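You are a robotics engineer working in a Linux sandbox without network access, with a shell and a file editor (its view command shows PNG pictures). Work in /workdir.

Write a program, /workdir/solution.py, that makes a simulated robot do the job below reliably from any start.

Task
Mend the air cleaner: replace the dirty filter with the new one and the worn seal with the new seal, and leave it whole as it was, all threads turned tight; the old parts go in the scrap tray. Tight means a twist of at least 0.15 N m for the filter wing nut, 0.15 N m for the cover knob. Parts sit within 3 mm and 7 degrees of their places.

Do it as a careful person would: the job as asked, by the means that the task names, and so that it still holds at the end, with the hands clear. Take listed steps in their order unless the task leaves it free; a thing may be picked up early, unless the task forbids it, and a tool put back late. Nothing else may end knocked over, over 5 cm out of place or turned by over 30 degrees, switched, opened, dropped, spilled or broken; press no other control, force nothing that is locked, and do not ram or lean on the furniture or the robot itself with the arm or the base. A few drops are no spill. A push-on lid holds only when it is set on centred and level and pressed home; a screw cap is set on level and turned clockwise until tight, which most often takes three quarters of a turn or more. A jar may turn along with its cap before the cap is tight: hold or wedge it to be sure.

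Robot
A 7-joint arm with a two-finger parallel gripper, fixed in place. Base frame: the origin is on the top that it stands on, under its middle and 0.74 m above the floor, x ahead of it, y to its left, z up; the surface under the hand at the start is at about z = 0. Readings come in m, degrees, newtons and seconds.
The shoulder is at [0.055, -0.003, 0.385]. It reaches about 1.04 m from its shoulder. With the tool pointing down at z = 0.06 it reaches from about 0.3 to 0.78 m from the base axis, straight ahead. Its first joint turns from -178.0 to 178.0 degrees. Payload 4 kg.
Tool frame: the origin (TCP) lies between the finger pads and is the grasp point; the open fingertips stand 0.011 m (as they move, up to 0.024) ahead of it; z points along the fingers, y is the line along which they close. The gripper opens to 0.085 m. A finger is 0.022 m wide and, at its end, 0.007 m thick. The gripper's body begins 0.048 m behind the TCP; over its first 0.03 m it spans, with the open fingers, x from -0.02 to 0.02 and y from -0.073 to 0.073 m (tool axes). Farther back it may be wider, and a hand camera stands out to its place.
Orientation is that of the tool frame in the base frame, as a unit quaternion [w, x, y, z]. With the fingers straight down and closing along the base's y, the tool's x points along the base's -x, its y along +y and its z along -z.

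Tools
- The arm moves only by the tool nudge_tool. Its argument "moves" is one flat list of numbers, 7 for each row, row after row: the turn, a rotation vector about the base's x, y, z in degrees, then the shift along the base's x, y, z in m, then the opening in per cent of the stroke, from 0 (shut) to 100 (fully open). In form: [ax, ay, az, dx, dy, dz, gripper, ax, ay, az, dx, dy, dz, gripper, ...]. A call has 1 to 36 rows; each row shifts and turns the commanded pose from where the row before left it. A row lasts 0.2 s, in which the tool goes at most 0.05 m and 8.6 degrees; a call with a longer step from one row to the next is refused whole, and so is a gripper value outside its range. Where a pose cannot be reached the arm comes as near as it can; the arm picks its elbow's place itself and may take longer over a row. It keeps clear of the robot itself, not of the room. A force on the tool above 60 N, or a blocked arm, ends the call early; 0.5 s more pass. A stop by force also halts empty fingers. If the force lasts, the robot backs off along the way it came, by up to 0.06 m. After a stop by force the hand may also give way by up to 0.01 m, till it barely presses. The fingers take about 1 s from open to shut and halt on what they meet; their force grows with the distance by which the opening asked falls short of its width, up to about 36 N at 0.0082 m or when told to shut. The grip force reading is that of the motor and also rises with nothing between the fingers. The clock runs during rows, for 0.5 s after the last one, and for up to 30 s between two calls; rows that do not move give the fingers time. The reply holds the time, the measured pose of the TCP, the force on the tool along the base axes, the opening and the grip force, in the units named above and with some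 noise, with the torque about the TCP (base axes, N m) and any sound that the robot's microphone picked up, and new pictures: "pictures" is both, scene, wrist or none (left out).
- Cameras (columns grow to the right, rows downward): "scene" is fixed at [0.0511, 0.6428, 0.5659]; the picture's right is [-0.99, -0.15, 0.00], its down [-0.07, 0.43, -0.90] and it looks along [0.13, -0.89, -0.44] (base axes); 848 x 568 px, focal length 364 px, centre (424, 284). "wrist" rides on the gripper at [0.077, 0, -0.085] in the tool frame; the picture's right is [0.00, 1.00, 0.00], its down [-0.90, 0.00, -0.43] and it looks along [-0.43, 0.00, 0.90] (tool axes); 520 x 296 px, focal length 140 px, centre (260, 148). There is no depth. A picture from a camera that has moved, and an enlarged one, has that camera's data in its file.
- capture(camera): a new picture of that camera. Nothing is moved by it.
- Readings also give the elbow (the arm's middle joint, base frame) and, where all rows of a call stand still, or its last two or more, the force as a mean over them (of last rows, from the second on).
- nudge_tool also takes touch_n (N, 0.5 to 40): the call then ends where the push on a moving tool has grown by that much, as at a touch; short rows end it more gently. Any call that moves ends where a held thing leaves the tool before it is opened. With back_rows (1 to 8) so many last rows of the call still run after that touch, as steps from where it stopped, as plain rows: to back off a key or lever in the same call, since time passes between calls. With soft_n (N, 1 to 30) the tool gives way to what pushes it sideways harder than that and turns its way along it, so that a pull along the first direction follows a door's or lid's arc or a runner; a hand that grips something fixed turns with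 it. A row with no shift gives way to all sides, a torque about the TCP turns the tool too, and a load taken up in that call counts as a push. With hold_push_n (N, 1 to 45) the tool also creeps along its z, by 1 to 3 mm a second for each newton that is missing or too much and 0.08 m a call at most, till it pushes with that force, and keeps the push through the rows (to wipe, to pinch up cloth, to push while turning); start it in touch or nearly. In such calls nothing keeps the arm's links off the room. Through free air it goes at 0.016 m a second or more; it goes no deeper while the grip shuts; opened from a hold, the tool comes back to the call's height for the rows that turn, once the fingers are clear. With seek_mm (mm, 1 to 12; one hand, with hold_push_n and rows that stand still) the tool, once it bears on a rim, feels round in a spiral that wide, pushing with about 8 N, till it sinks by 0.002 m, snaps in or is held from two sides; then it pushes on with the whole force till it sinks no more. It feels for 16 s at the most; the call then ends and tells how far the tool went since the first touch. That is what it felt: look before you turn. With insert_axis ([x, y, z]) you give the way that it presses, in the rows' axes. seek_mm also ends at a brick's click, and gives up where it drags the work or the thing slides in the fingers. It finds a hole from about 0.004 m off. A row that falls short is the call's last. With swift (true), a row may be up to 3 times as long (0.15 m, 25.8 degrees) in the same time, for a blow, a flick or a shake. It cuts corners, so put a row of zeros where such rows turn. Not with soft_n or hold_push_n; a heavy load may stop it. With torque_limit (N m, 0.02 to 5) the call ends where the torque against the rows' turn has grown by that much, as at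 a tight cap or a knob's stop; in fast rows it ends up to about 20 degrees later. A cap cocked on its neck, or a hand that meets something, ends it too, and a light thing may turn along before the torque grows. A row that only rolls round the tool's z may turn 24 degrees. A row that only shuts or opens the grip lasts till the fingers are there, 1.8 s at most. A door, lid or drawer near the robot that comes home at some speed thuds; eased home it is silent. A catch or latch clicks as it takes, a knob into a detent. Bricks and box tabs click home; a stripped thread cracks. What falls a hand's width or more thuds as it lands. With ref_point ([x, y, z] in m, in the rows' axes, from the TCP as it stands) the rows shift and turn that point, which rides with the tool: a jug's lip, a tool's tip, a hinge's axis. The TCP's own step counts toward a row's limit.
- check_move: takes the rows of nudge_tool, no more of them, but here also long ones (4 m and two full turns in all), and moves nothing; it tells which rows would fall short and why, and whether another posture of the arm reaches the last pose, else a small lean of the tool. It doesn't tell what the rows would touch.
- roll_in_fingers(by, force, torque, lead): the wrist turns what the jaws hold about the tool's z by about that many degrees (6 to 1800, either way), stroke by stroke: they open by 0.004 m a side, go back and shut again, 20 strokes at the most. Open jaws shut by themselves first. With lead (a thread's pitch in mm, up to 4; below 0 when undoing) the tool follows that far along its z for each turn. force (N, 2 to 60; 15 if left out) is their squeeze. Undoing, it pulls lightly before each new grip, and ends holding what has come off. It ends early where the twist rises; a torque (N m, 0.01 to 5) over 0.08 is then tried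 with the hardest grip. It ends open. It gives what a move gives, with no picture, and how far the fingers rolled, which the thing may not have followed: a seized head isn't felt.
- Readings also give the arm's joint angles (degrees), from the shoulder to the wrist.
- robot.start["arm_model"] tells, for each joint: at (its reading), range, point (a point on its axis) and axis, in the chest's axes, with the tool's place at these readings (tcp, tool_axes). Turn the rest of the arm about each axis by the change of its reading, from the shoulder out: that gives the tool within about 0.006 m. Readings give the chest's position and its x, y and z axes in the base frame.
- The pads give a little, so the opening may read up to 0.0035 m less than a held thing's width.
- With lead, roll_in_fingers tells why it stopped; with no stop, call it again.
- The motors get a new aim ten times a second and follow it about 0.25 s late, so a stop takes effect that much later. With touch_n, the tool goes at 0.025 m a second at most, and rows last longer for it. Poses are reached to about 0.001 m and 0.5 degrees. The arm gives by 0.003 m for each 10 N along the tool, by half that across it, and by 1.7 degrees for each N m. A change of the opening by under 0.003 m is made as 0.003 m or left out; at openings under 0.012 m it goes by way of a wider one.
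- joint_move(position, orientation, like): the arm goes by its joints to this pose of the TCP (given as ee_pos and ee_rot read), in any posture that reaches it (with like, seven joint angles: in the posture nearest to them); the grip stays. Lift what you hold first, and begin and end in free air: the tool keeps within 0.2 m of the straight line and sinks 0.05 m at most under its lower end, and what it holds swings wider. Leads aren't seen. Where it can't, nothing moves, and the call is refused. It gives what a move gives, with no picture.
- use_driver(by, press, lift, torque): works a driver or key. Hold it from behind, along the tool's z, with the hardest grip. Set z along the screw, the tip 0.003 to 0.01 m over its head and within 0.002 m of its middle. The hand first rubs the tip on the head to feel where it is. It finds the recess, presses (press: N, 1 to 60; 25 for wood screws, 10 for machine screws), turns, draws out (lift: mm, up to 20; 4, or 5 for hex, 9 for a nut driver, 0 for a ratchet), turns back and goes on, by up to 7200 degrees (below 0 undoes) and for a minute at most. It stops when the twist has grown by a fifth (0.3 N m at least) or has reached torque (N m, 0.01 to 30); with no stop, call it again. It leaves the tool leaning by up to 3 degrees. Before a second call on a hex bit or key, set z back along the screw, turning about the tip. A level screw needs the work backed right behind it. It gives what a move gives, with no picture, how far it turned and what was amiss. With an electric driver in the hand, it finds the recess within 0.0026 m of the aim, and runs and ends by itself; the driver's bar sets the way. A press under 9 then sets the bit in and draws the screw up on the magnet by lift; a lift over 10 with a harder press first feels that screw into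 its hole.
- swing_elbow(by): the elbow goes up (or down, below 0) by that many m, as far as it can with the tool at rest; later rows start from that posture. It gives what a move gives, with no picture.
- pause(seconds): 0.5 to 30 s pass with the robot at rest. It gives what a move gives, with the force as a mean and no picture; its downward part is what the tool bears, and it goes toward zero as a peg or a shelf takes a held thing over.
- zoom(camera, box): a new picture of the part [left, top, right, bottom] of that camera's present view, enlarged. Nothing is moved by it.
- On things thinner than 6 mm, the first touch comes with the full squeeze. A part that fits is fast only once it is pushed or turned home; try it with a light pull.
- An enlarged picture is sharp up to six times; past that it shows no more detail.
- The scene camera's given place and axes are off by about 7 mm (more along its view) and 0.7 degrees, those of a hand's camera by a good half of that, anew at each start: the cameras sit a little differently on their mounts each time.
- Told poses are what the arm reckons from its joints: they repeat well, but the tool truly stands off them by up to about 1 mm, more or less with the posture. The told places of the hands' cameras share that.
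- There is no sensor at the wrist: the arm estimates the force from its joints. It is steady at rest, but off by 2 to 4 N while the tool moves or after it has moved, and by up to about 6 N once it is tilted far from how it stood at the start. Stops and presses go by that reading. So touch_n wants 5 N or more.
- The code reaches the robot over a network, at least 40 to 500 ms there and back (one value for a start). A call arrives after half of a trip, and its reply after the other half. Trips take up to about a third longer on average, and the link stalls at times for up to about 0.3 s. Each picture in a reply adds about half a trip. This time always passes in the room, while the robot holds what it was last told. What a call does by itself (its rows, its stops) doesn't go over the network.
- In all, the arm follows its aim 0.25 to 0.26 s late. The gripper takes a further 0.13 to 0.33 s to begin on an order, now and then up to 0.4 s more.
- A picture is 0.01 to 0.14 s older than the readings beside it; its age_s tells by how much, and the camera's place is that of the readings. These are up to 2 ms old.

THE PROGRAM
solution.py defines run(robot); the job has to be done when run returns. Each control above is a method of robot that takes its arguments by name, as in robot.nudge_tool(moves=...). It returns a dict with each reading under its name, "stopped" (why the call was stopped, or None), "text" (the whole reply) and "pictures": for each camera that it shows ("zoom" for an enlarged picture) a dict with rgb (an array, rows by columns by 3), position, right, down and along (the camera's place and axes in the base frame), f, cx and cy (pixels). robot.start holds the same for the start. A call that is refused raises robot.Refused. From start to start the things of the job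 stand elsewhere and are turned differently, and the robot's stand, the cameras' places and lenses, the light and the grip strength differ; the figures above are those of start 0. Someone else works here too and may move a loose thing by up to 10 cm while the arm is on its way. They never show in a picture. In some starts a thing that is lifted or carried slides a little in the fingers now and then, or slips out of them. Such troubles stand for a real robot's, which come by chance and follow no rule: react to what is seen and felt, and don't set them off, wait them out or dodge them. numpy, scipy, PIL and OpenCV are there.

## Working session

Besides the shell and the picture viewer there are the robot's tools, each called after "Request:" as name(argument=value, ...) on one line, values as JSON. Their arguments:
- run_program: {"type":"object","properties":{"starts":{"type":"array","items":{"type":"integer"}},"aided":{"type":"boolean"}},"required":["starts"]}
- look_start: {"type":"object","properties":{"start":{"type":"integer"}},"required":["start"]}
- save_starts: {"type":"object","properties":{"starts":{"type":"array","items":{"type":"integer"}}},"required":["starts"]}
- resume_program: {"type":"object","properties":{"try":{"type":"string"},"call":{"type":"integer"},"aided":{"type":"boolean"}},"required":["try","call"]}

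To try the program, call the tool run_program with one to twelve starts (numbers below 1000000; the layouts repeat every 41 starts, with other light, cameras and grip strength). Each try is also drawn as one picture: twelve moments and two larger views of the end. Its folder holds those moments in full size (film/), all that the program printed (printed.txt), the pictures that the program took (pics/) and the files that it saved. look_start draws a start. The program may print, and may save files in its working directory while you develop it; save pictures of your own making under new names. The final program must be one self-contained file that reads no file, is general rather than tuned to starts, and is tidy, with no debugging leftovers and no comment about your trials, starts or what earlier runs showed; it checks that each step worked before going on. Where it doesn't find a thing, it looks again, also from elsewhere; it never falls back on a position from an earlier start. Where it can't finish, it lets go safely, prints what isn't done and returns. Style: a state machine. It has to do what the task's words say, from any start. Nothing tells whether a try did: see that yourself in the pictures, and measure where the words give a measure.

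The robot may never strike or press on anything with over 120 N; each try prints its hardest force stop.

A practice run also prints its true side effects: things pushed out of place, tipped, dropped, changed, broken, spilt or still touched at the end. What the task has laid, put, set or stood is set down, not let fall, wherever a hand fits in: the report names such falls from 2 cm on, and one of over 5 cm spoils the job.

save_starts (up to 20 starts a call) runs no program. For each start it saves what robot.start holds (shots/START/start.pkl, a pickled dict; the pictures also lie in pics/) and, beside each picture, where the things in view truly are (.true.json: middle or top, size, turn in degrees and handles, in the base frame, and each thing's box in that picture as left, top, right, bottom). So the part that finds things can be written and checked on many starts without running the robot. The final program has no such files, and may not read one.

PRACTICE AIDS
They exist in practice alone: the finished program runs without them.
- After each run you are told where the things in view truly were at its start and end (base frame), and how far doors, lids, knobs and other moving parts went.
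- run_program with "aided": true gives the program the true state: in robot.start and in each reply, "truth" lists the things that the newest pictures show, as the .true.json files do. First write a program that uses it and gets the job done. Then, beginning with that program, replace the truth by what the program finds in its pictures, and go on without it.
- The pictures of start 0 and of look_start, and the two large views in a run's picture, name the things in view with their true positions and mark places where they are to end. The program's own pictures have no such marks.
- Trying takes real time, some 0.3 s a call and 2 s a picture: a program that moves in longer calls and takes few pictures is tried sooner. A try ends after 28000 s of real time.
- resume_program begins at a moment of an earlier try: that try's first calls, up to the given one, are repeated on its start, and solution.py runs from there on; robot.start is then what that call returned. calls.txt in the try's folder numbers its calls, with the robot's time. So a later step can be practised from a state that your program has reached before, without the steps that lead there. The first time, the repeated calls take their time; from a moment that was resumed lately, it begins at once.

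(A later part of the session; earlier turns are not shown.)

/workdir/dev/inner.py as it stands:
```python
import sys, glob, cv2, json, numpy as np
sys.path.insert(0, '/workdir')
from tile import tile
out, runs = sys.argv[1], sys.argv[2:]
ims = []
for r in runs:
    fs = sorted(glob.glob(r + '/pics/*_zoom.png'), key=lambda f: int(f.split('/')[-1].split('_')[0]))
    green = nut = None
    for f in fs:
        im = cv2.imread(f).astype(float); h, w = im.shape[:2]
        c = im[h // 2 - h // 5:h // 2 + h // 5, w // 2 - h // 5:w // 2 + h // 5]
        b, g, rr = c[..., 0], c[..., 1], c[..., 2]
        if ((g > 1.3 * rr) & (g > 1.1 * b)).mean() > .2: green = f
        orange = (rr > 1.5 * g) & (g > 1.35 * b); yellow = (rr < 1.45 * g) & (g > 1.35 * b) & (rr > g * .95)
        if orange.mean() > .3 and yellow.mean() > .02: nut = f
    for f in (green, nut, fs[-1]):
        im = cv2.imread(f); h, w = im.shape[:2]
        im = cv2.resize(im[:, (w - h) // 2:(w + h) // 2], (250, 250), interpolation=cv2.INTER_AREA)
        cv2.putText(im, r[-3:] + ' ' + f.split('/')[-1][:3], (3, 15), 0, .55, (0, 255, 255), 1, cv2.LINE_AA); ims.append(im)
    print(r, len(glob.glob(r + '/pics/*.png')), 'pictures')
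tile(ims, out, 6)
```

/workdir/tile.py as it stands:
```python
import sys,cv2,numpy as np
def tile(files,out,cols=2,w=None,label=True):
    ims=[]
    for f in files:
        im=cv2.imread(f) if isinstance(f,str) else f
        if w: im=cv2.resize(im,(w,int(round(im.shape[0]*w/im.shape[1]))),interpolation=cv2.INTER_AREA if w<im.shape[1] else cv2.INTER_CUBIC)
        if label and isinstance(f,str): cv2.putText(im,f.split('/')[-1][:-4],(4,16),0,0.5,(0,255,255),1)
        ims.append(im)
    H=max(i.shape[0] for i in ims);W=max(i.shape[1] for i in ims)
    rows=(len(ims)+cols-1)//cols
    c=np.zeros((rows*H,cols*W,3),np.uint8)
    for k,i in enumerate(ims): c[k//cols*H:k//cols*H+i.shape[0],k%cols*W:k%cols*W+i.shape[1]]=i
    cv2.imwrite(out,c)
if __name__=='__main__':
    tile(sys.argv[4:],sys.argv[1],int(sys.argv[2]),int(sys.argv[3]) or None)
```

View /workdir/view/b.jpg

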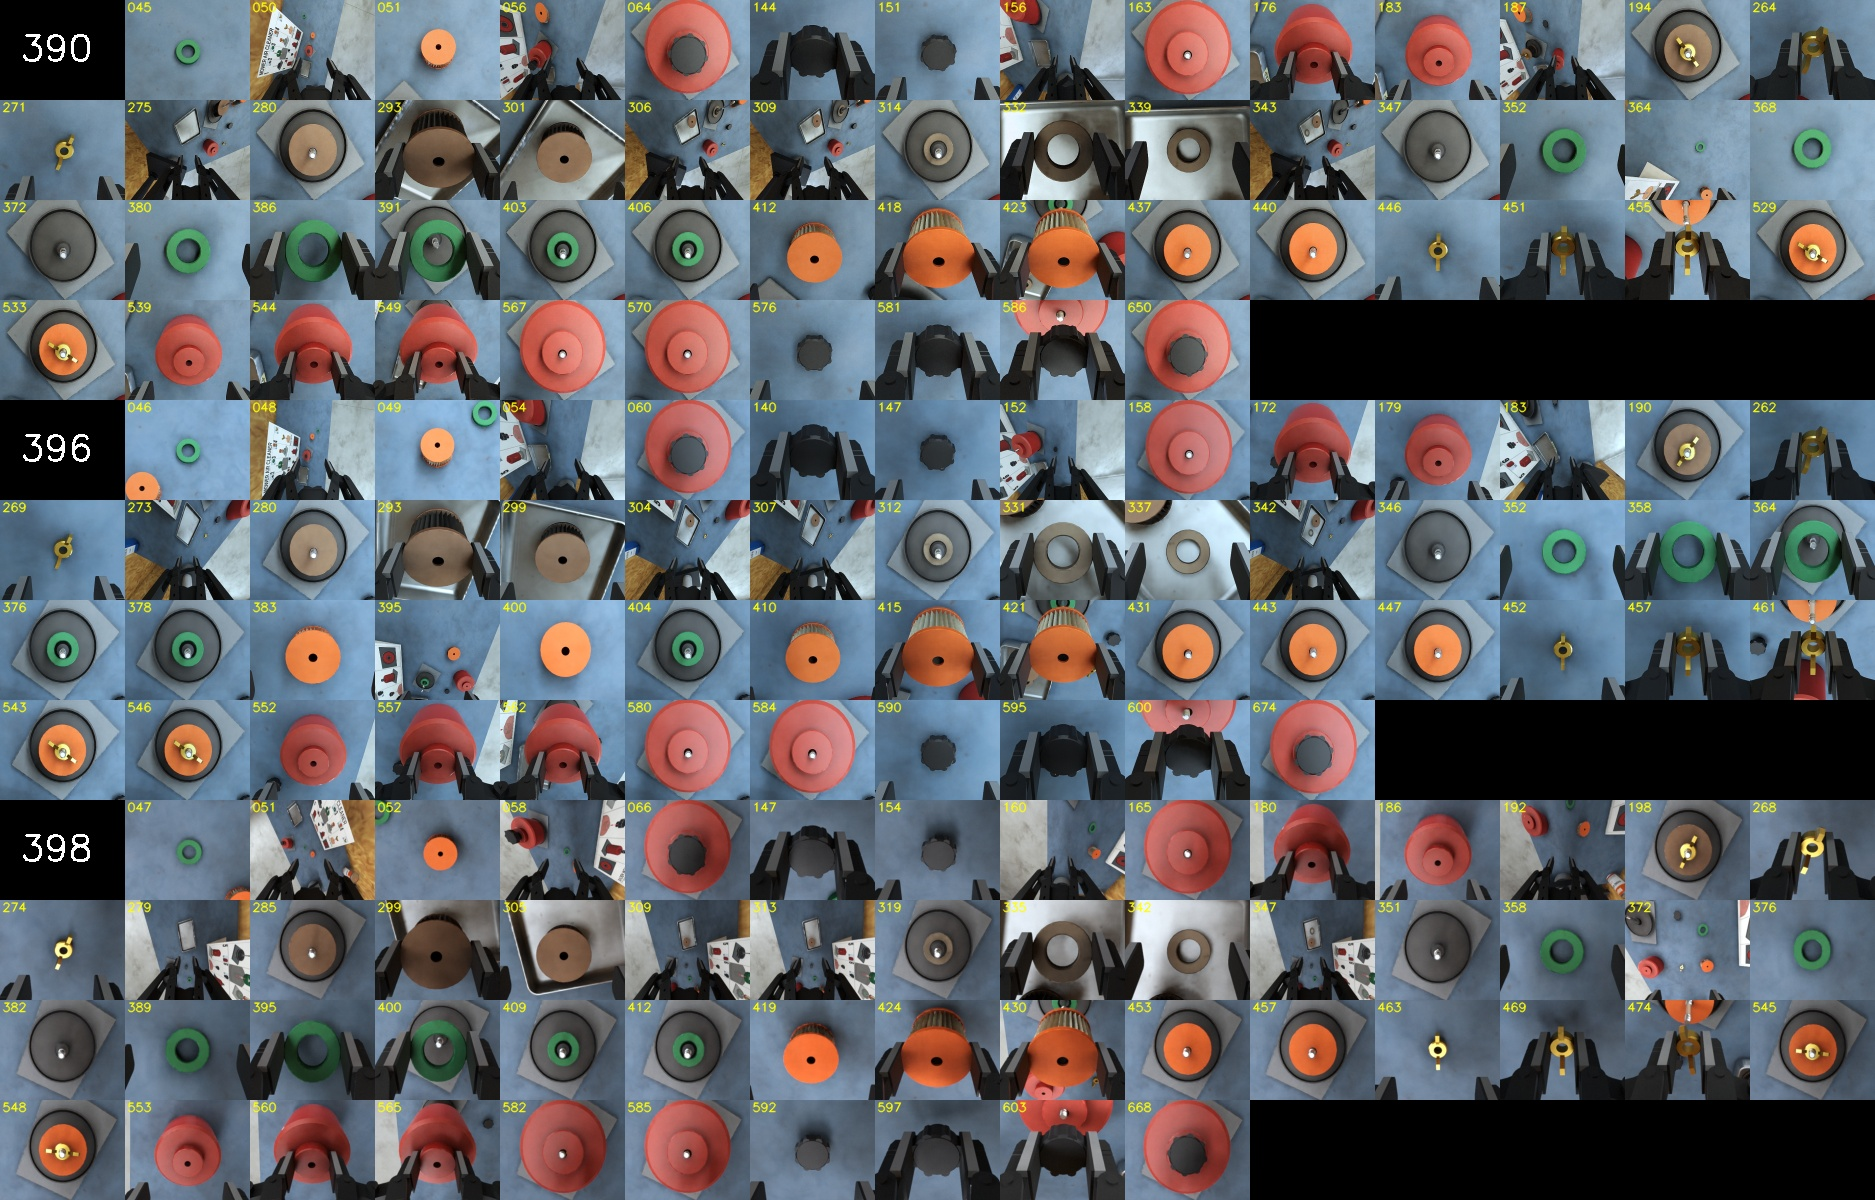

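Request:
run_program(starts=[401,402,403,404,405,406,407,408,409,411,412,413])

```text
start 401: the program ran to its end; ended at 1348 s after 626 calls; force stops 0; side effects: none; picture: runs/078_start401/film.png
truly, at the start (base frame, m): air cleaner base middle [0.439, -0.365, 0.069], turned -49.0 degrees; new seal middle [0.547, -0.457, 0.005], turned -133.0 degrees; new filter middle [0.647, -0.344, 0.024], turned -93.0 degrees; air cleaner cover middle [0.439, -0.365, 0.079], turned -49.0 degrees; cover knob middle [0.439, -0.365, 0.139], turned -49.0 degrees; scrap tray top [0.361, -0.05, 0.004], turned -45.0 degrees; air cleaner leaflet middle [0.614, -0.006, 0.133], turned -40.0 degrees; scrap tray middle [0.361, -0.05, 0.015], turned -45.0 degrees
truly, at the end (base frame, m): air cleaner base middle [0.437, -0.364, 0.069], turned -49.0 degrees; air cleaner cover middle [0.437, -0.364, 0.079], turned -44.0 degrees; cover knob middle [0.437, -0.364, 0.139], turned 88.0 degrees; dirty filter middle [0.377, -0.094, 0.028], turned -36.0 degrees; worn seal middle [0.324, -0.011, 0.009], turned 128.0 degrees; scrap tray top [0.361, -0.05, 0.004], turned -45.0 degrees; scrap tray middle [0.361, -0.05, 0.015], turned -45.0 degrees; air cleaner leaflet middle [0.614, -0.006, 0.133], turned -40.0 degrees
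The air cleaner is mended.

start 402: the program ran to its end; ended at 1360 s after 575 calls; force stops 0; side effects: none; picture: runs/078_start402/film.png
truly, at the start (base frame, m): air cleaner base middle [0.532, -0.236, 0.069], turned -58.0 degrees; new seal middle [0.653, -0.405, 0.005], turned 38.0 degrees; new filter middle [0.485, -0.447, 0.024], turned -156.0 degrees; air cleaner cover middle [0.532, -0.236, 0.079], turned -58.0 degrees; cover knob middle [0.532, -0.236, 0.139], turned -58.0 degrees; scrap tray top [0.29, -0.05, 0.004], turned -45.0 degrees
truly, at the end (base frame, m): air cleaner base middle [0.532, -0.236, 0.069], turned -58.0 degrees; air cleaner cover middle [0.533, -0.237, 0.079], turned -59.0 degrees; cover knob middle [0.532, -0.236, 0.139], turned 60.0 degrees; dirty filter middle [0.339, -0.066, 0.028], turned -45.0 degrees; worn seal middle [0.256, -0.012, 0.009], turned -80.0 degrees; scrap tray top [0.29, -0.049, 0.004], turned -45.0 degrees; air cleaner leaflet middle [0.686, 0.0, 0.133], turned -40.0 degrees; scrap tray middle [0.29, -0.049, 0.015], turned -45.0 degrees
The air cleaner is mended.

start 403: the program ran to its end; ended at 1100 s after 574 calls; force stops 0; side effects: none; picture: runs/078_start403/film.png
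truly, at the start (base frame, m): air cleaner base middle [0.469, -0.266, 0.069], turned 15.0 degrees; new seal middle [0.7, -0.306, 0.005], turned -33.0 degrees; new filter middle [0.557, -0.452, 0.024], turned 128.0 degrees; air cleaner cover middle [0.469, -0.266, 0.079], turned 15.0 degrees; cover knob middle [0.469, -0.266, 0.139], turned 15.0 degrees; scrap tray top [0.325, -0.014, 0.004], turned -45.0 degrees; scrap tray middle [0.325, -0.014, 0.015], turned -45.0 degrees; air cleaner leaflet middle [0.748, -0.095, 0.133], turned -44.0 degrees
truly, at the end (base frame, m): air cleaner base middle [0.469, -0.266, 0.069], turned 15.0 degrees; air cleaner cover middle [0.47, -0.267, 0.079], turned 13.0 degrees; cover knob middle [0.469, -0.266, 0.139], turned 144.0 degrees; dirty filter middle [0.373, -0.034, 0.028], turned 57.0 degrees; worn seal middle [0.309, 0.002, 0.009], turned 3.0 degrees; scrap tray top [0.325, -0.014, 0.004], turned -45.0 degrees; scrap tray middle [0.325, -0.014, 0.015], turned -45.0 degrees; air cleaner leaflet middle [0.748, -0.095, 0.133], turned -44.0 degrees
The air cleaner is mended.

start 404: the program ran to its end; ended at 1216 s after 586 calls; force stops 0; side effects: none; picture: runs/078_start404/film.png
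truly, at the start (base frame, m): air cleaner base middle [0.468, -0.274, 0.069], turned -31.0 degrees; new seal middle [0.59, -0.527, 0.005], turned -178.0 degrees; new filter middle [0.605, -0.382, 0.024], turned -143.0 degrees; air cleaner cover middle [0.468, -0.274, 0.079], turned -31.0 degrees; cover knob middle [0.468, -0.274, 0.139], turned -31.0 degrees; scrap tray top [0.325, -0.085, 0.004], turned -45.0 degrees; scrap tray middle [0.325, -0.085, 0.015], turned -45.0 degrees; air cleaner leaflet middle [0.751, -0.155, 0.133], turned -39.0 degrees
truly, at the end (base frame, m): air cleaner base middle [0.468, -0.274, 0.069], turned -31.0 degrees; air cleaner cover middle [0.468, -0.274, 0.079], turned -34.0 degrees; cover knob middle [0.468, -0.274, 0.139], turned 105.0 degrees; dirty filter middle [0.369, -0.102, 0.028], turned -30.0 degrees; worn seal middle [0.306, -0.066, 0.009], turned -35.0 degrees; scrap tray top [0.325, -0.085, 0.004], turned -45.0 degrees; scrap tray middle [0.325, -0.085, 0.015], turned -45.0 degrees; air cleaner leaflet middle [0.751, -0.155, 0.133], turned -39.0 degrees
The air cleaner is mended.

start 405: the program ran to its end; ended at 1239 s after 632 calls; force stops 0; side effects: none; picture: runs/078_start405/film.png
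truly, at the start (base frame, m): air cleaner base middle [0.407, -0.005, 0.069], turned -93.0 degrees; new seal middle [0.181, 0.11, 0.005], turned 82.0 degrees; new filter middle [0.031, -0.257, 0.024], turned -75.0 degrees; air cleaner cover middle [0.407, -0.005, 0.079], turned -93.0 degrees; cover knob middle [0.407, -0.005, 0.139], turned -93.0 degrees; scrap tray top [0.516, 0.205, 0.004], turned -135.0 degrees; scrap tray middle [0.516, 0.205, 0.015], turned -135.0 degrees; air cleaner leaflet middle [0.636, -0.144, 0.133], turned -143.0 degrees
truly, at the end (base frame, m): air cleaner base middle [0.407, -0.005, 0.069], turned -93.0 degrees; air cleaner cover middle [0.407, -0.004, 0.079], turned -93.0 degrees; cover knob middle [0.407, -0.005, 0.139], turned 46.0 degrees; dirty filter middle [0.548, 0.236, 0.028], turned -82.0 degrees; worn seal middle [0.498, 0.186, 0.009], turned -24.0 degrees; scrap tray top [0.516, 0.205, 0.004], turned -135.0 degrees; scrap tray middle [0.516, 0.205, 0.015], turned -135.0 degrees; air cleaner leaflet middle [0.636, -0.144, 0.133], turned -143.0 degrees
The air cleaner is mended.

start 406: the program ran to its end; ended at 1151 s after 547 calls; force stops 0; side effects: none; picture: runs/078_start406/film.png
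truly, at the start (base frame, m): air cleaner base middle [0.402, -0.27, 0.069], turned 3.0 degrees; new seal middle [0.666, -0.476, 0.005], turned -13.0 degrees; new filter middle [0.707, -0.354, 0.024], turned -78.0 degrees; air cleaner cover middle [0.402, -0.27, 0.079], turned 3.0 degrees; cover knob middle [0.402, -0.27, 0.139], turned 3.0 degrees; scrap tray top [0.29, -0.05, 0.004], turned -45.0 degrees
truly, at the end (base frame, m): air cleaner base middle [0.403, -0.271, 0.069], turned 3.0 degrees; air cleaner cover middle [0.404, -0.271, 0.079], turned -2.0 degrees; cover knob middle [0.403, -0.271, 0.141], turned -21.0 degrees; dirty filter middle [0.321, -0.08, 0.028], turned 9.0 degrees; worn seal middle [0.271, -0.031, 0.009], turned 4.0 degrees; scrap tray top [0.29, -0.049, 0.004], turned -45.0 degrees; scrap tray middle [0.29, -0.049, 0.015], turned -45.0 degrees
The air cleaner is mended.

start 407: the program ran to its end; ended at 1106 s after 562 calls; force stops 0; side effects: none; picture: runs/078_start407/film.png
truly, at the start (base frame, m): air cleaner base middle [0.543, -0.399, 0.069], turned -53.0 degrees; new seal middle [0.776, -0.289, 0.005], turned -73.0 degrees; new filter middle [0.612, -0.29, 0.024], turned -139.0 degrees; air cleaner cover middle [0.543, -0.399, 0.079], turned -53.0 degrees; cover knob middle [0.543, -0.399, 0.139], turned -53.0 degrees; scrap tray top [0.325, -0.085, 0.004], turned -45.0 degrees; air cleaner leaflet middle [0.612, 0.023, 0.133], turned -51.0 degrees; scrap tray middle [0.325, -0.085, 0.015], turned -45.0 degrees
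truly, at the end (base frame, m): air cleaner base middle [0.544, -0.398, 0.069], turned -53.0 degrees; air cleaner cover middle [0.543, -0.399, 0.079], turned -54.0 degrees; cover knob middle [0.544, -0.398, 0.139], turned 98.0 degrees; dirty filter middle [0.37, -0.101, 0.028], turned -47.0 degrees; worn seal middle [0.287, -0.084, 0.009], turned 41.0 degrees; scrap tray top [0.325, -0.085, 0.004], turned -45.0 degrees; scrap tray middle [0.325, -0.085, 0.015], turned -45.0 degrees
The air cleaner is mended.

start 408: the program ran to its end; ended at 1285 s after 615 calls; force stops 0; side effects: none; picture: runs/078_start408/film.png
truly, at the start (base frame, m): air cleaner base middle [0.513, -0.196, 0.069], turned -85.0 degrees; new seal middle [0.646, -0.291, 0.005], turned 168.0 degrees; new filter middle [0.42, -0.423, 0.024], turned -81.0 degrees; air cleaner cover middle [0.513, -0.196, 0.079], turned -85.0 degrees; cover knob middle [0.513, -0.196, 0.139], turned -85.0 degrees; scrap tray top [0.325, -0.014, 0.004], turned -45.0 degrees; air cleaner leaflet middle [0.722, -0.012, 0.133], turned -31.0 degrees; scrap tray middle [0.325, -0.014, 0.015], turned -45.0 degrees
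truly, at the end (base frame, m): air cleaner base middle [0.512, -0.195, 0.069], turned -86.0 degrees; air cleaner cover middle [0.513, -0.196, 0.079], turned -91.0 degrees; cover knob middle [0.512, -0.195, 0.139], turned -53.0 degrees; dirty filter middle [0.371, -0.034, 0.028], turned -53.0 degrees; worn seal middle [0.306, 0.002, 0.009], turned -106.0 degrees; scrap tray top [0.325, -0.014, 0.004], turned -45.0 degrees; scrap tray middle [0.325, -0.014, 0.015], turned -45.0 degrees; air cleaner leaflet middle [0.722, -0.012, 0.133], turned -31.0 degrees
The air cleaner is mended.

start 409: the program ran to its end; ended at 1107 s after 592 calls; force stops 0; side effects: none; picture: runs/078_start409/film.png
truly, at the start (base frame, m): air cleaner base middle [0.496, -0.276, 0.069], turned 19.0 degrees; new seal middle [0.619, -0.502, 0.005], turned -87.0 degrees; new filter middle [0.649, -0.386, 0.024], turned 169.0 degrees; air cleaner cover middle [0.496, -0.276, 0.079], turned 19.0 degrees; cover knob middle [0.496, -0.276, 0.139], turned 19.0 degrees; scrap tray top [0.361, -0.05, 0.004], turned -45.0 degrees; scrap tray middle [0.361, -0.05, 0.015], turned -45.0 degrees
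truly, at the end (base frame, m): air cleaner base middle [0.496, -0.275, 0.069], turned 19.0 degrees; air cleaner cover middle [0.497, -0.274, 0.079], turned 19.0 degrees; cover knob middle [0.496, -0.275, 0.139], turned 142.0 degrees; dirty filter middle [0.407, -0.066, 0.028], turned 41.0 degrees; worn seal middle [0.323, -0.011, 0.009], turned 2.0 degrees; scrap tray top [0.361, -0.049, 0.004], turned -45.0 degrees; scrap tray middle [0.361, -0.049, 0.015], turned -45.0 degrees
The air cleaner is mended.

start 411: the program ran to its end; ended at 1298 s after 604 calls; force stops 0; side effects: none; picture: runs/078_start411/film.png
truly, at the start (base frame, m): air cleaner base middle [0.221, -0.435, 0.069], turned -58.0 degrees; new seal middle [0.339, -0.714, 0.005], turned -31.0 degrees; new filter middle [0.207, -0.607, 0.024], turned -58.0 degrees; air cleaner cover middle [0.221, -0.435, 0.079], turned -58.0 degrees; cover knob middle [0.221, -0.435, 0.139], turned -58.0 degrees; scrap tray top [0.22, -0.19, 0.004], turned -90.0 degrees; air cleaner leaflet middle [0.5, -0.519, 0.133], turned -94.0 degrees; oil bottle middle [0.62, 0.185, 0.109], turned -102.0 degrees; scrap tray middle [0.22, -0.19, 0.015], turned -90.0 degrees
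truly, at the end (base frame, m): air cleaner base middle [0.22, -0.435, 0.069], turned -58.0 degrees; air cleaner cover middle [0.221, -0.435, 0.079], turned -58.0 degrees; cover knob middle [0.22, -0.435, 0.139], turned 75.0 degrees; dirty filter middle [0.241, -0.232, 0.028], turned -39.0 degrees; worn seal middle [0.22, -0.162, 0.009], turned -78.0 degrees; scrap tray middle [0.22, -0.19, 0.015], turned -90.0 degrees; air cleaner leaflet middle [0.5, -0.519, 0.133], turned -94.0 degrees
The air cleaner is mended.

start 412: the program ran to its end; ended at 1382 s after 630 calls; force stops 0; side effects: none; picture: runs/078_start412/film.png
truly, at the start (base frame, m): air cleaner base middle [0.502, -0.225, 0.069], turned -67.0 degrees; new seal middle [0.677, -0.317, 0.005], turned -108.0 degrees; new filter middle [0.561, -0.43, 0.024], turned -93.0 degrees; air cleaner cover middle [0.502, -0.225, 0.079], turned -67.0 degrees; cover knob middle [0.502, -0.225, 0.139], turned -67.0 degrees; scrap tray top [0.361, -0.05, 0.004], turned -45.0 degrees; air cleaner leaflet middle [0.773, -0.054, 0.133], turned -33.0 degrees; scrap tray middle [0.361, -0.05, 0.015], turned -45.0 degrees
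truly, at the end (base frame, m): air cleaner base middle [0.501, -0.226, 0.069], turned -68.0 degrees; air cleaner cover middle [0.501, -0.226, 0.079], turned -66.0 degrees; cover knob middle [0.501, -0.226, 0.139], turned 52.0 degrees; dirty filter middle [0.407, -0.066, 0.028], turned -56.0 degrees; worn seal middle [0.341, -0.029, 0.009], turned -122.0 degrees; scrap tray top [0.361, -0.05, 0.004], turned -45.0 degrees; scrap tray middle [0.361, -0.05, 0.015], turned -45.0 degrees; air cleaner leaflet middle [0.773, -0.054, 0.133], turned -33.0 degrees
The air cleaner is mended.

start 413: the program ran to its end; ended at 1300 s after 569 calls; force stops 0; side effects: none; picture: runs/078_start413/film.png
truly, at the start (base frame, m): air cleaner base middle [0.133, 0.45, 0.069], turned 68.0 degrees; new seal middle [0.262, 0.546, 0.005], turned 151.0 degrees; new filter middle [0.367, 0.345, 0.024], turned -76.0 degrees; air cleaner cover middle [0.133, 0.45, 0.079], turned 68.0 degrees; cover knob middle [0.133, 0.45, 0.139], turned 68.0 degrees; scrap tray top [0.014, 0.255, 0.004], turned 45.0 degrees
truly, at the end (base frame, m): air cleaner base middle [0.132, 0.45, 0.069], turned 68.0 degrees; air cleaner cover middle [0.132, 0.451, 0.079], turned 67.0 degrees; cover knob middle [0.132, 0.45, 0.139], turned -145.0 degrees; dirty filter middle [0.034, 0.305, 0.028], turned 67.0 degrees; worn seal middle [-0.001, 0.238, 0.009], turned 107.0 degrees; scrap tray middle [0.014, 0.255, 0.015], turned 45.0 degrees; air cleaner leaflet middle [0.062, 0.709, 0.133], turned 35.0 degrees
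The air cleaner is mended.
```

```bash
cd /workdir; grep -n "def unscrew" -B2 -A200 src/f_job.py | sed -n 1,260p
```

```text
624-        return State.PICK_UP if part in bench.loose else State.UNSCREW if part.lead else State.LIFT_OFF
625-
626:    def unscrew(self):
627-        arm, part, middle = self.arm, self.part, self.stroke_middle()
628-        self.take_thread(middle)
629-        level, stroke, end = part.seat, 90 - wrap(arm.aim.yaw - middle), part.seat + part.free_run
630-        for count in range(22):
631-            if (count == 0 and self.setbacks and self.comes_free(0, level)) or self.comes_free(stroke, level):
632-                if level < end - 0.003:    # it was loose already, so it sits that much deeper in the fingers
633-                    self.grip = self.grip.moved(UP * (level - end))
634-                return State.LIFT_OFF
635-            self.open_hand()
636-            level, stroke = min(level + part.lead * stroke / 360, end + 0.001), 180
637-            self.wind(-stroke, level)
638-            self.close_on(grip_on(part, 0))
639-        raise Setback(f"the {part.name} does not come off")
640-
641-    def lift_off(self):
642-        arm, part, bench = self.arm, self.part, self.bench
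643-        if self.grip is None:
644-            self.open_hand()
645-            level = max(part.seat, self.sight_fitted().p[2] - 0.004)
646-            seat = at_height(bench.stud, level)
647-            grip = self.best_grip(seat, (PAN,))
648-            hand = self.easiest(self.grasps(grip, [seat], (PAN,)))
649-            self.travel(Pose(at_height(hand.p, PASSING_HEIGHT + self.lowest(hand)), hand.R))
650-            self.reach_down(hand, part.height - part.grip_level + 0.008)
651-            self.close_on(grip)
652-        start, load = arm.aim, arm.load
653-        freed, clear = (self.held_at(at_height(bench.stud, z)) for z in (self.underside()[2] + 0.025, PASSING_HEIGHT))
654-        if arm.feel(freed, 0.002, 40 if part.squeeze else 8) or arm.load > load + 8 or arm.feel(clear, 0.005, 10):
655-            arm.feel(start, SLOW)
656-            raise Setback(f"the {part.name} catches on the stud")
657-        bench.stack.remove(part)
658-        if not self.holding():
659-            raise Setback(f"the {part.name} did not come with the fingers")
660-        return State.SET_DOWN
661-
662-    def pick_up(self):
663-        arm, part, bench = self.arm, self.part, self.bench
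664-        self.open_hand(0.025)
665-        for _ in range(3):
666-            pose = bench.loose[part]
667-            grip = self.best_grip(pose.p, (part,))
668-            options = self.grasps(grip, [pose.p], (part,), self.square_to(pose))
669-            if min(cost for cost, _ in options) >= Bench.BLOCKED or self.setbacks % 4 == 3:
670-                return State.RESCUE
671-            hand = self.easiest(options)
672-            self.travel(hand.moved(UP * (part.height - part.grip_level + 0.05)))
673-            found, sure = self.measure_loose(part, at_height(pose.p, 0))
674-            if sure < SURE:
675-                break
676-            bench.loose[part] = found
677-            turn = wrap(found.yaw - hand.yaw, part.period) if part.period else 0
678-            if apart(found.p, pose.p) < 0.012 and abs(turn) < 25:
679-                self.reach_down(Pose(found.p, rot_z(hand.yaw + turn)) @ grip, part.height - part.grip_level + 0.008)
680-                self.close_on(grip)
681-                del bench.loose[part]
682-                arm.go(arm.aim.moved(UP * 0.02), GENTLE)
683-                self.check_hold(fresh=True)
684-                return State.FIT if self.goal is Goal.STUD else State.SET_DOWN
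685-        raise Setback(f"the {part.name} is not where it was")
686-
687-    def free_place(self):
688-        """A place on the bench for the part, which has just been seen to be free."""
689-        bench, part, rejected = self.bench, self.part, []
690-        for _ in range(5):
691-            place = bench.parking(part, bench.stud, rejected)[0]
692-            self.peek(place)
693-            view = self.arm.look().without(bench.solids())
694-            patch = Grid(place, part.radius + 0.03, 0.004)
695-            pixels, inside = view.project(patch.points()), patch.distance(place) < part.radius + 0.03
696-            if sample(view.bench_top(), pixels)[inside].sum() > 0.9 * sample(view.clear, pixels)[inside].sum():
697-                return place
698-            rejected.append(place)
699-        raise Setback(f"there is no room for the {part.name}")
700-
701-    def set_down(self):
702-        arm, part = self.arm, self.part
703-        hand = self.easiest(self.grasps(self.grip, self.places, (part,)))
704-        place = (hand @ self.grip.inverse()).p
705-        self.travel(hand.moved(UP * 0.04))
706-        self.check_hold()
707-        arm.settle(self.held_at(place + UP * 0.03))
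708-        if not arm.feel(self.held_at(place + UP * 0.004), 0.004):
709-            arm.go(self.held_at(place - UP * 0.0015), CREEP, touch_n=5)
710-        if self.underside()[2] > place[2] + 0.006:
711-            raise Setback(f"something is in the way of the {part.name}")
712-        self.open_hand(0.014)
713-        self.bench.loose[part] = Pose(place, rot_z(arm.aim.yaw))
714-        arm.go(arm.aim.moved(UP * (part.height - part.grip_level + 0.05)), CARRY)
715-        return State.CHECK
716-
717-    def fit(self):
718-        arm, part, bench = self.arm, self.part, self.bench
719-        seat = at_height(bench.stud, part.seat)
720-        yaw = self.stroke_middle() + 90 if part.lead else self.easiest(self.grasps(self.grip, [seat], (PAN,))).yaw
721-        self.travel(self.held_at(at_height(seat, PASSING_HEIGHT), yaw))
722-        self.check_hold()
723-        arm.settle(self.held_at(at_height(seat, STUD_TIP + 0.004)))
724-        rest = seat + UP * part.free_run
725-        slack = 0.008 if part is NEW_SEAL else 0.0015 if part.lead else 0.003
726-        for _ in range(2):
727-            if not arm.feel(self.held_at(rest + UP * 0.003), SLOW) and part is not NEW_SEAL:
728-                arm.feel(self.held_at(rest - UP * 0.003), CREEP, 5)
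729-            if self.underside()[2] < rest[2] + slack or part is NEW_SEAL:
730-                break
731-            arm.seek()
732-            rest = at_height(self.underside(), rest[2])
733-        if self.underside()[2] > rest[2] + max(slack, 0.004):
734-            raise Setback(f"the {part.name} does not go on")
735-        if part.lead:
736-            bench.stud = at_height(self.underside(), 0)
737-            if (self.comes_free(-180, self.underside()[2] - 0.001, 7.5)
738-                    and not arm.feel(arm.aim.moved(UP * 0.01), 0.002, 8)):
739-                raise Setback(f"the thread of the {part.name} does not take")
740-            self.wound = 180
741-        bench.stack.append(part)
742-        self.open_hand(0.02 if part.lead else 0.014)
743-        if part.lead:
744-            self.wind(180, part.seat)
745-            self.close_on(grip_on(part, 0))
746-        return State.CHOOSE
747-
748-    def press(self):
749-        """Push the filter or the cover home with the fingertips; the filter takes the seal with it, level."""
750-        arm, part = self.arm, self.part
751-        self.rise()
752-        if self.setbacks:
753-            self.sight_fitted()
754-        tips = Pose(at_height(self.bench.stud, part.seat + part.height + fingertip(PRESS_OPENING)),
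755-                    tool_axes(self.stroke_middle()))
756-        self.travel(Pose(at_height(tips.p, PASSING_HEIGHT + self.lowest(tips)), tips.R))
757-        arm.grip(PRESS_OPENING)
758-        arm.settle(tips.moved(UP * (part.free_run + 0.01)))
759-        for depth in (0.004, 0.009, 0.013, 0.017) if part.free_run else (0.003,):
760-            arm.go(tips.moved(-UP * depth), CREEP)
761-            height = arm.pose.p[2] - tips.p[2]
762-            arm.let_up(tips.moved(UP * (max(height, 0) + 0.003)))
763-            if height < 0.001:
764-                break
765-        if abs(height) > 0.0015:
766-            raise Setback(f"the {part.name} does not go home")
767-        return State.CHECK
768-
769-    def tighten(self):
770-        arm, part, middle = self.arm, self.part, self.stroke_middle()
771-        if self.grip is None:
772-            self.take_thread(middle)
773-        thread = 360 * part.free_run / part.lead
774-        for _ in range(24):
775-            before = wrap(arm.aim.yaw - middle)
776-            pace = 15 if 0 < self.wound < thread - 540 else 7.5
777-            if self.wind(-before - 90, part.seat + 0.0003, pace, torque_limit=TIGHT):
778-                self.snug()
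779-            after = wrap(arm.aim.yaw - middle)
780-            self.wound += before - after
781-            if self.let_go() > TIGHT:
782-                if self.wound < 0.6 * thread:
783-                    raise Setback(f"the {part.name} binds before it is down")
784-                return State.CHECK
785-            self.wind(180 if after < -75 else 0, part.seat)
786-            self.close_on(grip_on(part, 0))
787-        raise Setback(f"the {part.name} does not get tight")
788-
789-    def check(self):
790-        part, bench = self.part, self.bench
791-        if self.goal is Goal.STUD:
792-            self.rise()
793-            self.sight_fitted()
794-            return self.next_step()
795-        pose, sure = self.measure_loose(part, bench.loose[part].p)
796-        if sure < SURE:
797-            raise Setback(f"the {part.name} is not where it was set down")
798-        bench.loose[part] = pose
799-        if self.goal is Goal.TRAY:
800-            self.sight_tray()
801-        return State.CHOOSE
802-
803-    def recover(self):
804-        arm, part, bench = self.arm, self.part, self.bench
805-        if bench.tray is None:
806-            return State.SURVEY
807-        if self.lifts_clear():
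808-            return State.LAY_ASIDE
809-        if self.grip is not None and not (self.holding() and part in bench.stack):
810-            self.lose(self.underside())
811-        elif part in bench.loose:
812-            self.lose(bench.loose[part].p)
813-        self.open_hand(0.03)
814-        self.rise()
815-        if part in bench.stack and self.goal is Goal.STUD and self.setbacks % 3 == 0:
816-            again = [(NEW_SEAL, Goal.ASIDE), (NEW_SEAL, Goal.STUD)] if part is NEW_FILTER else []
817-            self.steps[:0] = [(part, Goal.ASIDE), *again]
818-        return State.CHOOSE
819-
820-    def find(self):
821-        part, bench, near = self.part, self.bench, self.last_place
822-        perches = [at_height(pose.p, 0) for pose in bench.loose.values()]
823-        places = self.search(part, near, perches)
824-        if apart(near, bench.stud) < PAN.radius:
825-            self.peek(bench.stud)
826-            if self.on_stud(self.arm.close_up(at_height(bench.stud, 0.06), 0.07)):
```

```bash
cd /workdir; python dev/inner.py view/a.jpg runs/078_start*; for s in 406 408 407; do echo $s; tail -n 75 runs/078_start$s/calls.txt | awk '{printf "%s:%s:%s ", $1,$2,substr($4,1,4)}'; echo; done; ls runs/078_start406; cat dev/wrap.py | head -120
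```

```text
runs/078_start401 70 pictures
runs/078_start402 64 pictures
runs/078_start403 64 pictures
runs/078_start404 68 pictures
runs/078_start405 71 pictures
runs/078_start406 64 pictures
runs/078_start407 64 pictures
runs/078_start408 68 pictures
runs/078_start409 69 pictures
runs/078_start411 64 pictures
runs/078_start412 66 pictures
runs/078_start413 64 pictures
406
473:993.8:nudg 474:995.1:nudg 475:996.9:nudg 476:998.2:nudg 477:999.7:nudg 478:1001.5:nudg 479:1002.8:nudg 480:1006.8:nudg 481:1008.3:nudg 482:1009.9:nudg 483:1010.1:chec 484:1011.7:nudg 485:1011.9:zoom 486:1012.5:chec 487:1013.9:nudg 488:1014.1:zoom 489:1015.7:nudg 490:1016.1:chec 491:1018.4:nudg 492:1021.3:nudg 493:1021.5:zoom 494:1024.0:nudg 495:1026.1:nudg 496:1028.0:nudg 497:1029.8:nudg 498:1030.0:zoom 499:1031.9:nudg 500:1036.6:nudg 501:1038.0:nudg 502:1038.2:zoom 503:1040.2:nudg 504:1041.8:nudg 505:1043.5:nudg 506:1045.1:nudg 507:1051.5:nudg 508:1053.4:nudg 509:1056.8:nudg 510:1058.3:nudg 511:1062.9:nudg 512:1064.9:nudg 513:1068.2:nudg 514:1069.7:nudg 515:1073.5:nudg 516:1075.1:nudg 517:1078.5:nudg 518:1080.2:nudg 519:1083.5:nudg 520:1085.5:nudg 521:1088.9:nudg 522:1090.6:nudg 523:1094.0:nudg 524:1095.3:nudg 525:1098.7:nudg 526:1100.7:nudg 527:1106.1:nudg 528:1107.6:nudg 529:1111.0:nudg 530:1112.7:nudg 531:1116.0:nudg 532:1117.3:nudg 533:1120.7:nudg 534:1122.4:nudg 535:1127.0:nudg 536:1128.5:nudg 537:1131.8:nudg 538:1133.4:nudg 539:1137.5:nudg 540:1139.1:nudg 541:1140.6:nudg 542:1140.9:chec 543:1142.2:nudg 544:1145.8:nudg 545:1147.3:nudg 546:1147.5:zoom 547:1150.5:nudg 
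408
541:1103.2:nudg 542:1104.6:nudg 543:1106.8:nudg 544:1108.4:nudg 545:1110.2:nudg 546:1110.5:zoom 547:1113.5:nudg 548:1117.3:nudg 549:1118.7:nudg 550:1119.0:zoom 551:1121.1:nudg 552:1122.7:nudg 553:1125.4:nudg 554:1127.3:nudg 555:1133.7:nudg 556:1135.7:nudg 557:1139.2:nudg 558:1141.0:nudg 559:1144.7:nudg 560:1146.7:nudg 561:1150.2:nudg 562:1152.0:nudg 563:1155.9:nudg 564:1157.5:nudg 565:1161.0:nudg 566:1162.8:nudg 567:1166.7:nudg 568:1168.1:nudg 569:1171.6:nudg 570:1173.7:nudg 571:1177.2:nudg 572:1178.8:nudg 573:1182.3:nudg 574:1183.9:nudg 575:1187.4:nudg 576:1188.8:nudg 577:1192.2:nudg 578:1194.0:nudg 579:1198.0:nudg 580:1199.5:nudg 581:1203.1:nudg 582:1204.9:nudg 583:1208.4:nudg 584:1210.0:nudg 585:1213.5:nudg 586:1215.1:nudg 587:1221.5:nudg 588:1223.8:nudg 589:1227.3:nudg 590:1228.9:nudg 591:1232.4:nudg 592:1234.0:nudg 593:1237.5:nudg 594:1239.3:nudg 595:1245.0:nudg 596:1246.6:nudg 597:1250.1:nudg 598:1252.1:nudg 599:1257.9:nudg 600:1259.5:nudg 601:1263.0:nudg 602:1264.5:nudg 603:1266.8:nudg 604:1268.2:nudg 605:1269.6:nudg 606:1271.0:nudg 607:1272.3:nudg 608:1273.9:nudg 609:1275.5:nudg 610:1275.8:chec 611:1277.2:nudg 612:1279.7:nudg 613:1281.0:nudg 614:1281.3:zoom 615:1284.5:nudg 
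407
488:931.1:zoom 489:933.4:nudg 490:934.6:nudg 491:936.6:nudg 492:938.2:nudg 493:939.8:nudg 494:939.9:zoom 495:941.7:nudg 496:946.0:nudg 497:947.2:nudg 498:948.5:nudg 499:948.5:zoom 500:950.4:nudg 501:951.7:nudg 502:953.1:nudg 503:954.8:nudg 504:956.2:nudg 505:962.4:nudg 506:964.0:nudg 507:967.7:nudg 508:969.6:nudg 509:973.2:nudg 510:974.4:nudg 511:977.9:nudg 512:979.3:nudg 513:982.7:nudg 514:983.9:nudg 515:987.3:nudg 516:989.2:nudg 517:992.6:nudg 518:994.6:nudg 519:998.0:nudg 520:999.4:nudg 521:1002.9:nudg 522:1004.4:nudg 523:1007.8:nudg 524:1009.1:nudg 525:1012.6:nudg 526:1014.9:nudg 527:1018.4:nudg 528:1020.4:nudg 529:1025.9:nudg 530:1028.1:nudg 531:1031.5:nudg 532:1033.4:nudg 533:1037.3:nudg 534:1039.4:nudg 535:1042.8:nudg 536:1044.7:nudg 537:1048.1:nudg 538:1049.9:nudg 539:1053.3:nudg 540:1055.2:nudg 541:1058.6:nudg 542:1060.5:nudg 543:1063.9:nudg 544:1065.3:nudg 545:1070.9:nudg 546:1072.5:nudg 547:1076.1:nudg 548:1077.5:nudg 549:1083.2:nudg 550:1085.0:nudg 551:1088.7:nudg 552:1090.6:nudg 553:1092.4:nudg 554:1093.6:nudg 555:1094.8:nudg 556:1096.2:nudg 557:1096.4:chec 558:1097.6:nudg 559:1100.4:nudg 560:1102.6:swin 561:1102.7:zoom 562:1105.5:nudg 
calls.txt
film
film.png
pics
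printed.txt
solution.py


# ============================ development wrapper (not in the final program) ============================
import os, time, pickle, traceback
np.set_printoptions(precision=4, suppress=True, linewidth=220)
_LOG = open("log.txt", "w"); _S = dict(t=0, n=0, k=0, job=None, truth={})
def _log(*a):
    print("%6.1f #%d" % (_S["t"], _S["n"]), *a, file=_LOG, flush=True)
_NAMES = {"knob": "cover knob", "cover": "air cleaner cover", "wing nut": "filter wing nut", "dirty filter": "dirty filter", "worn seal": "worn seal", "new seal": "new seal", "new filter": "new filter", "base": "air cleaner base"}
def _mm(p): return "[" + " ".join("%.1f" % (v * 1e3) for v in p) + "]"
class _Spy:
    def __init__(s, r):
        s.r = r; s.start = dict(r.start); s.Refused = r.Refused; _S["t"] = r.start.get("time", 0)
        if "wrist" not in s.start.get("pictures", {}): s.start["pictures"] = r.capture(camera="wrist")["pictures"]
    def __getattr__(s, name):
        def call(**k):
            _S["n"] += 1
            try: rep = (name == "nudge_tool" and _forced(s, k)) or getattr(s.r, name)(**k)
            except s.r.Refused as e:
                _S["n"] -= 0; _log("  REFUSED", name, e); raise
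            _S["t"] = rep.get("time", _S["t"])
            for t in rep.get("truth", []): _S["truth"][t["name"]] = t
            if "ee_pos" in rep and name != "check_move" and name != "capture":
                w, *xyz = rep["ee_rot"]; P = Pose(np.array(rep["ee_pos"]), Rotation.from_quat([*xyz, w]).as_matrix())
                opts = {a: b for a, b in k.items() if a != "moves"}
                extra = [a[:30] for a in rep if "reach" in a]
                _log("  .", name[:5], len(k.get("moves", [])) // 7, opts or "", _mm(P.p), "yaw %.1f lean %.1f" % (P.yaw, lean_of(P)),
                     "F", [round(f, 1) for f in rep["force"]], "T", rep["torque"][2], "w %.1f ff %.0f" % (rep["width"] * 1e3, rep["finger_force"]), "j3567", *[int(rep["joint angles"][k]) for k in (2, 4, 5, 6)],
                     (rep["stopped"] or "")[:110], *extra, rep.get("sound", ""), *[a + ":" + str(b)[:80] for a, b in rep.items() if "sound" in a or "heard" in a])
                if "seek_mm" in k or "left the tool" in (rep["stopped"] or ""): _log("   text", rep["text"][:900].replace("\n", " | "))
            elif name == "check_move" and "would fall short" in rep: _log("  . check", str(rep["would fall short"])[:160])
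            return rep
        return call
def _shot(view, part, pose, text):
    im = view.rgb[..., ::-1].clip(0, 255).astype(np.uint8).copy()
    m = view.clear < .5; im[m] = im[m] // 2 + np.uint8([50, 0, 0])
    for u in view.project(pose.apply(outline(view, part, pose)[0])):
        cv2.circle(im, tuple(int(x) for x in np.clip((u - .5) * 16, -1e6, 1e6)), 12, (0, 255, 0), -1, cv2.LINE_AA, 4)
    cv2.putText(im, text, (3, 14), 0, .45, (0, 255, 255), 1, cv2.LINE_AA)
    cv2.imwrite("m%04d_%d.jpg" % (_S["n"], _S["k"] % 10), im); _S["k"] += 1
_ms, _mh, _tm = measure_standing, measure_held, tray_match
def measure_standing(view, part, near, within):
    pose, sure = _ms(view, part, near, within); _dump("stand", view, part, near=near, within=within)
    txt = "%s %s d%s yaw %.0f sure %.2f" % (part.name, _mm(pose.p), _mm((pose.p - near)[:2]), pose.yaw, sure)
    t = _S["truth"].get(_NAMES[part.name])
    if t and "centre" in t: txt += " TRUE %s tilt %s" % (_mm(np.array(t["centre"]) - pose.p - UP * (part.height if part is not PAN else .137) / 2), t.get("tilt"))
    _log(" M", txt); _shot(view, part, pose, "#%d " % _S["n"] + txt); return pose, sure
def _dump(kind, view, part, **k):
    pickle.dump(dict(rgb=view.rgb.round().clip(0, 255).astype(np.uint8), clear=view.clear.astype(np.uint8), focal=view.focal, centre=view.centre, hand=(view.hand.p, view.hand.R), camera=(view.camera.p, view.camera.R), width=view.width, part=part.name,
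        truth=_S["truth"].get(_NAMES[part.name]), **k), open("%s_%d_%d.pkl" % (kind, _S["n"], _S["k"] % 10), "wb"))
def measure_held(view, part, expected, fresh):
    pose, sure = _mh(view, part, expected, fresh); _dump("held", view, part, expected=(expected.p, expected.R), fresh=fresh)
    txt = "held %s d%s pitch %.1f sure %.2f" % (part.name, _mm(pose.p - expected.p), np.degrees(np.cross(expected.R[:, 2], pose.R[:, 2])[1]), sure)
    t = _S["truth"].get(_NAMES[part.name])
    if t and "centre" in t: txt += " TRUE %s tilt %s" % (_mm(view.hand.inverse().apply(np.array(t["centre"])) - expected.apply(UP * part.height / 2)), t.get("tilt"))
    _log(" M", txt); _shot(view, part, view.hand @ pose, "#%d " % _S["n"] + txt); return pose, sure
_mf = measure_fallen
def measure_fallen(view, part, places, within, solids=()):
    global measure_standing
    keep, measure_standing = measure_standing, _ms
    try: pose, sure = _mf(view, part, places, within, solids)
    finally: measure_standing = keep
    mid = pose.apply(UP * part.height / 2)
    txt = "fallen %s mid %s tilt %.0f sure %.2f levels %s" % (part.name, _mm(mid), pose.tilt, sure, _mm([p[2] for p in places]))
    t = _S["truth"].get(_NAMES[part.name])
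    if t and "centre" in t: txt += " TRUE %s tilt %s" % (_mm(np.array(t["centre"]) - mid), t.get("tilt"))
    _log(" M", txt); _shot(view, whole(part), pose, "#%d " % _S["n"] + txt)
    pickle.dump(dict(rgb=view.rgb.astype(np.float16), focal=view.focal, centre=view.centre, hand=(view.hand.p, view.hand.R), camera=(view.camera.p, view.camera.R), width=view.width, part=part.name, places=places, truth=t), open("fallen_%d.pkl" % _S["n"], "wb"))
    return pose, sure
def tray_match(views, grid, last=None):
    pose, sc = _tm(views, grid, last); _log(" M tray", _mm(pose.p), "yaw %.0f score %.2f" % (pose.yaw, sc)); return pose, sc
def _hook(cls, name, after):
    f = getattr(cls, name)
    def g(self, *a, **k):
        r = f(self, *a, **k); after(self, r, *a, **k); return r
    setattr(cls, name, g)
def _likely(s, r, part, views, *a):
    grid, sc = r; sc = sc.copy(); out = []
    for _ in range(3):
        p, b = grid.best(sc); out.append("%s %.2f" % (_mm(p[:2]), b)); sc[grid.distance(p) < min(part.radius + 0.015, 0.04)] = -1
    t = _S["truth"].get(_NAMES[part.name], {})
    _log(" M spot", part.name, *out, "TRUE", t.get("centre"))
    if s.tray is not None: cv2.imwrite("s%04d.jpg" % _S["n"], views[0].rgb[..., ::-1].clip(0, 255).astype(np.uint8))
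_hook(Bench, "likelihood", _likely)
_hook(Job, "calibrate", lambda s, r, *a: _log(" M seat", s.arm.seat.p, _mm(s.bench.stud), "gains", np.round(s.arm.gains, 3)))
_hook(Bench, "chart_bare", lambda s, r, *a: _log(" M plate", s.plate_yaw, "TRUE", _S["truth"].get("air cleaner base", {}).get("yaw", 0) % 180))
_hook(Job, "let_go", lambda s, r, *a: _log(" M twist %.2f wound %.0f" % (r, s.wound)))
_hook(Job, "easiest", lambda s, r, o: _log(" P", _mm(r.p), "rel %.0f lean %.0f cost %.2f" % (wrap(r.yaw - bearing(r.p)), lean_of(r), min(c for c, h in o if h is r))))
def _save(job, path):
    b = job.bench; f = lambda q: (q.p, q.R)
    pickle.dump(dict(stud=b.stud, plate_yaw=b.plate_yaw, tray=f(b.tray), loose={p.name: f(q) for p, q in b.loose.items()}, stack=[p.name for p in b.stack], seat=f(job.arm.seat), gains=job.arm.gains,
        steps=[(p.name, g.name) for p, g in job.steps], n=_S["n"], opening=job.arm.opening, grip=job.grip and f(job.grip), held=job.held_width, wound=job.wound,
        last=job.last_place, places=job.places, aim=f(job.arm.aim), setbacks=job.setbacks, maps=_S.get("maps", os.path.abspath("maps.npz"))), open(path, "wb"))
def _load(robot, path):
    job = Job(_Spy(robot)); d = pickle.load(open(path, "rb")); P = {p.name: p for p, _ in STEPS}; b = job.bench
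    _S["maps"] = os.path.dirname(path) + "/maps.npz" if os.path.exists(os.path.dirname(path) + "/maps.npz") else d["maps"]; m = np.load(_S["maps"])
    b.stud, b.plate_yaw, b.tray = d["stud"], d["plate_yaw"], Pose(*d["tray"]); b.loose = {P[n]: Pose(*v) for n, v in d["loose"].items()}
    b.stack = [P[n] for n in d["stack"]]; b.bare = m["bare"]; b.room = m["room"].astype(float); job.arm.seat = Pose(*d["seat"]); job.steps = [(P[p], Goal[g]) for p, g in d["steps"]]
    job.arm.gains = np.array(GAINS or d.get("gains", (1., 1, 1))); job.places = d.get("places", []); job.arm.opening, job.grip, job.held_width, job.wound, job.last_place, job.arm.aim = d["opening"], d["grip"] and Pose(*d["grip"]), d["held"], d["wound"], d["last"], Pose(*d["aim"])
    _S["n"] = d["n"]; _S["job"] = job; return job
def _state(name):
    f = getattr(Job, name)
    def g(self):
        _log("STATE", name, self.part.name if self.steps else "", "cpu %.0f" % time.process_time()); _S["state"] = name; _S["k_state"] = 0
        if name == "choose":
            if "maps" not in _S and not os.path.exists("maps.npz"): np.savez_compressed("maps.npz", bare=self.bench.bare, room=self.bench.room.astype(np.float16))
            _save(self, "state_%d.pkl" % _S["n"])
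        try: return f(self)
        except Exception as e:
            _log("SETBACK", name, type(e).__name__, str(e)[:200])
            print("SETBACK t%.0f #%d" % (_S["t"], _S["n"]), name, self.part.name if self.steps else "", "-", str(e).replace("stopped in row", "r")[:44])
            if not isinstance(e, Setback): _log(traceback.format_exc())
            if _S["truth"] and self.steps and name != "recover":
                self.arm.robot.capture(camera="scene"); t = _S["truth"].get(_NAMES[self.part.name], {})
                _log("   truth", t.get("centre"), t.get("tilt"), t.get("foot_top_z"), "stud", self.bench.stud)
            raise
    setattr(Job, name, g)
for _s in State:
    if _s is not State.DONE: _state(_s.name.lower())
def run(robot):
```

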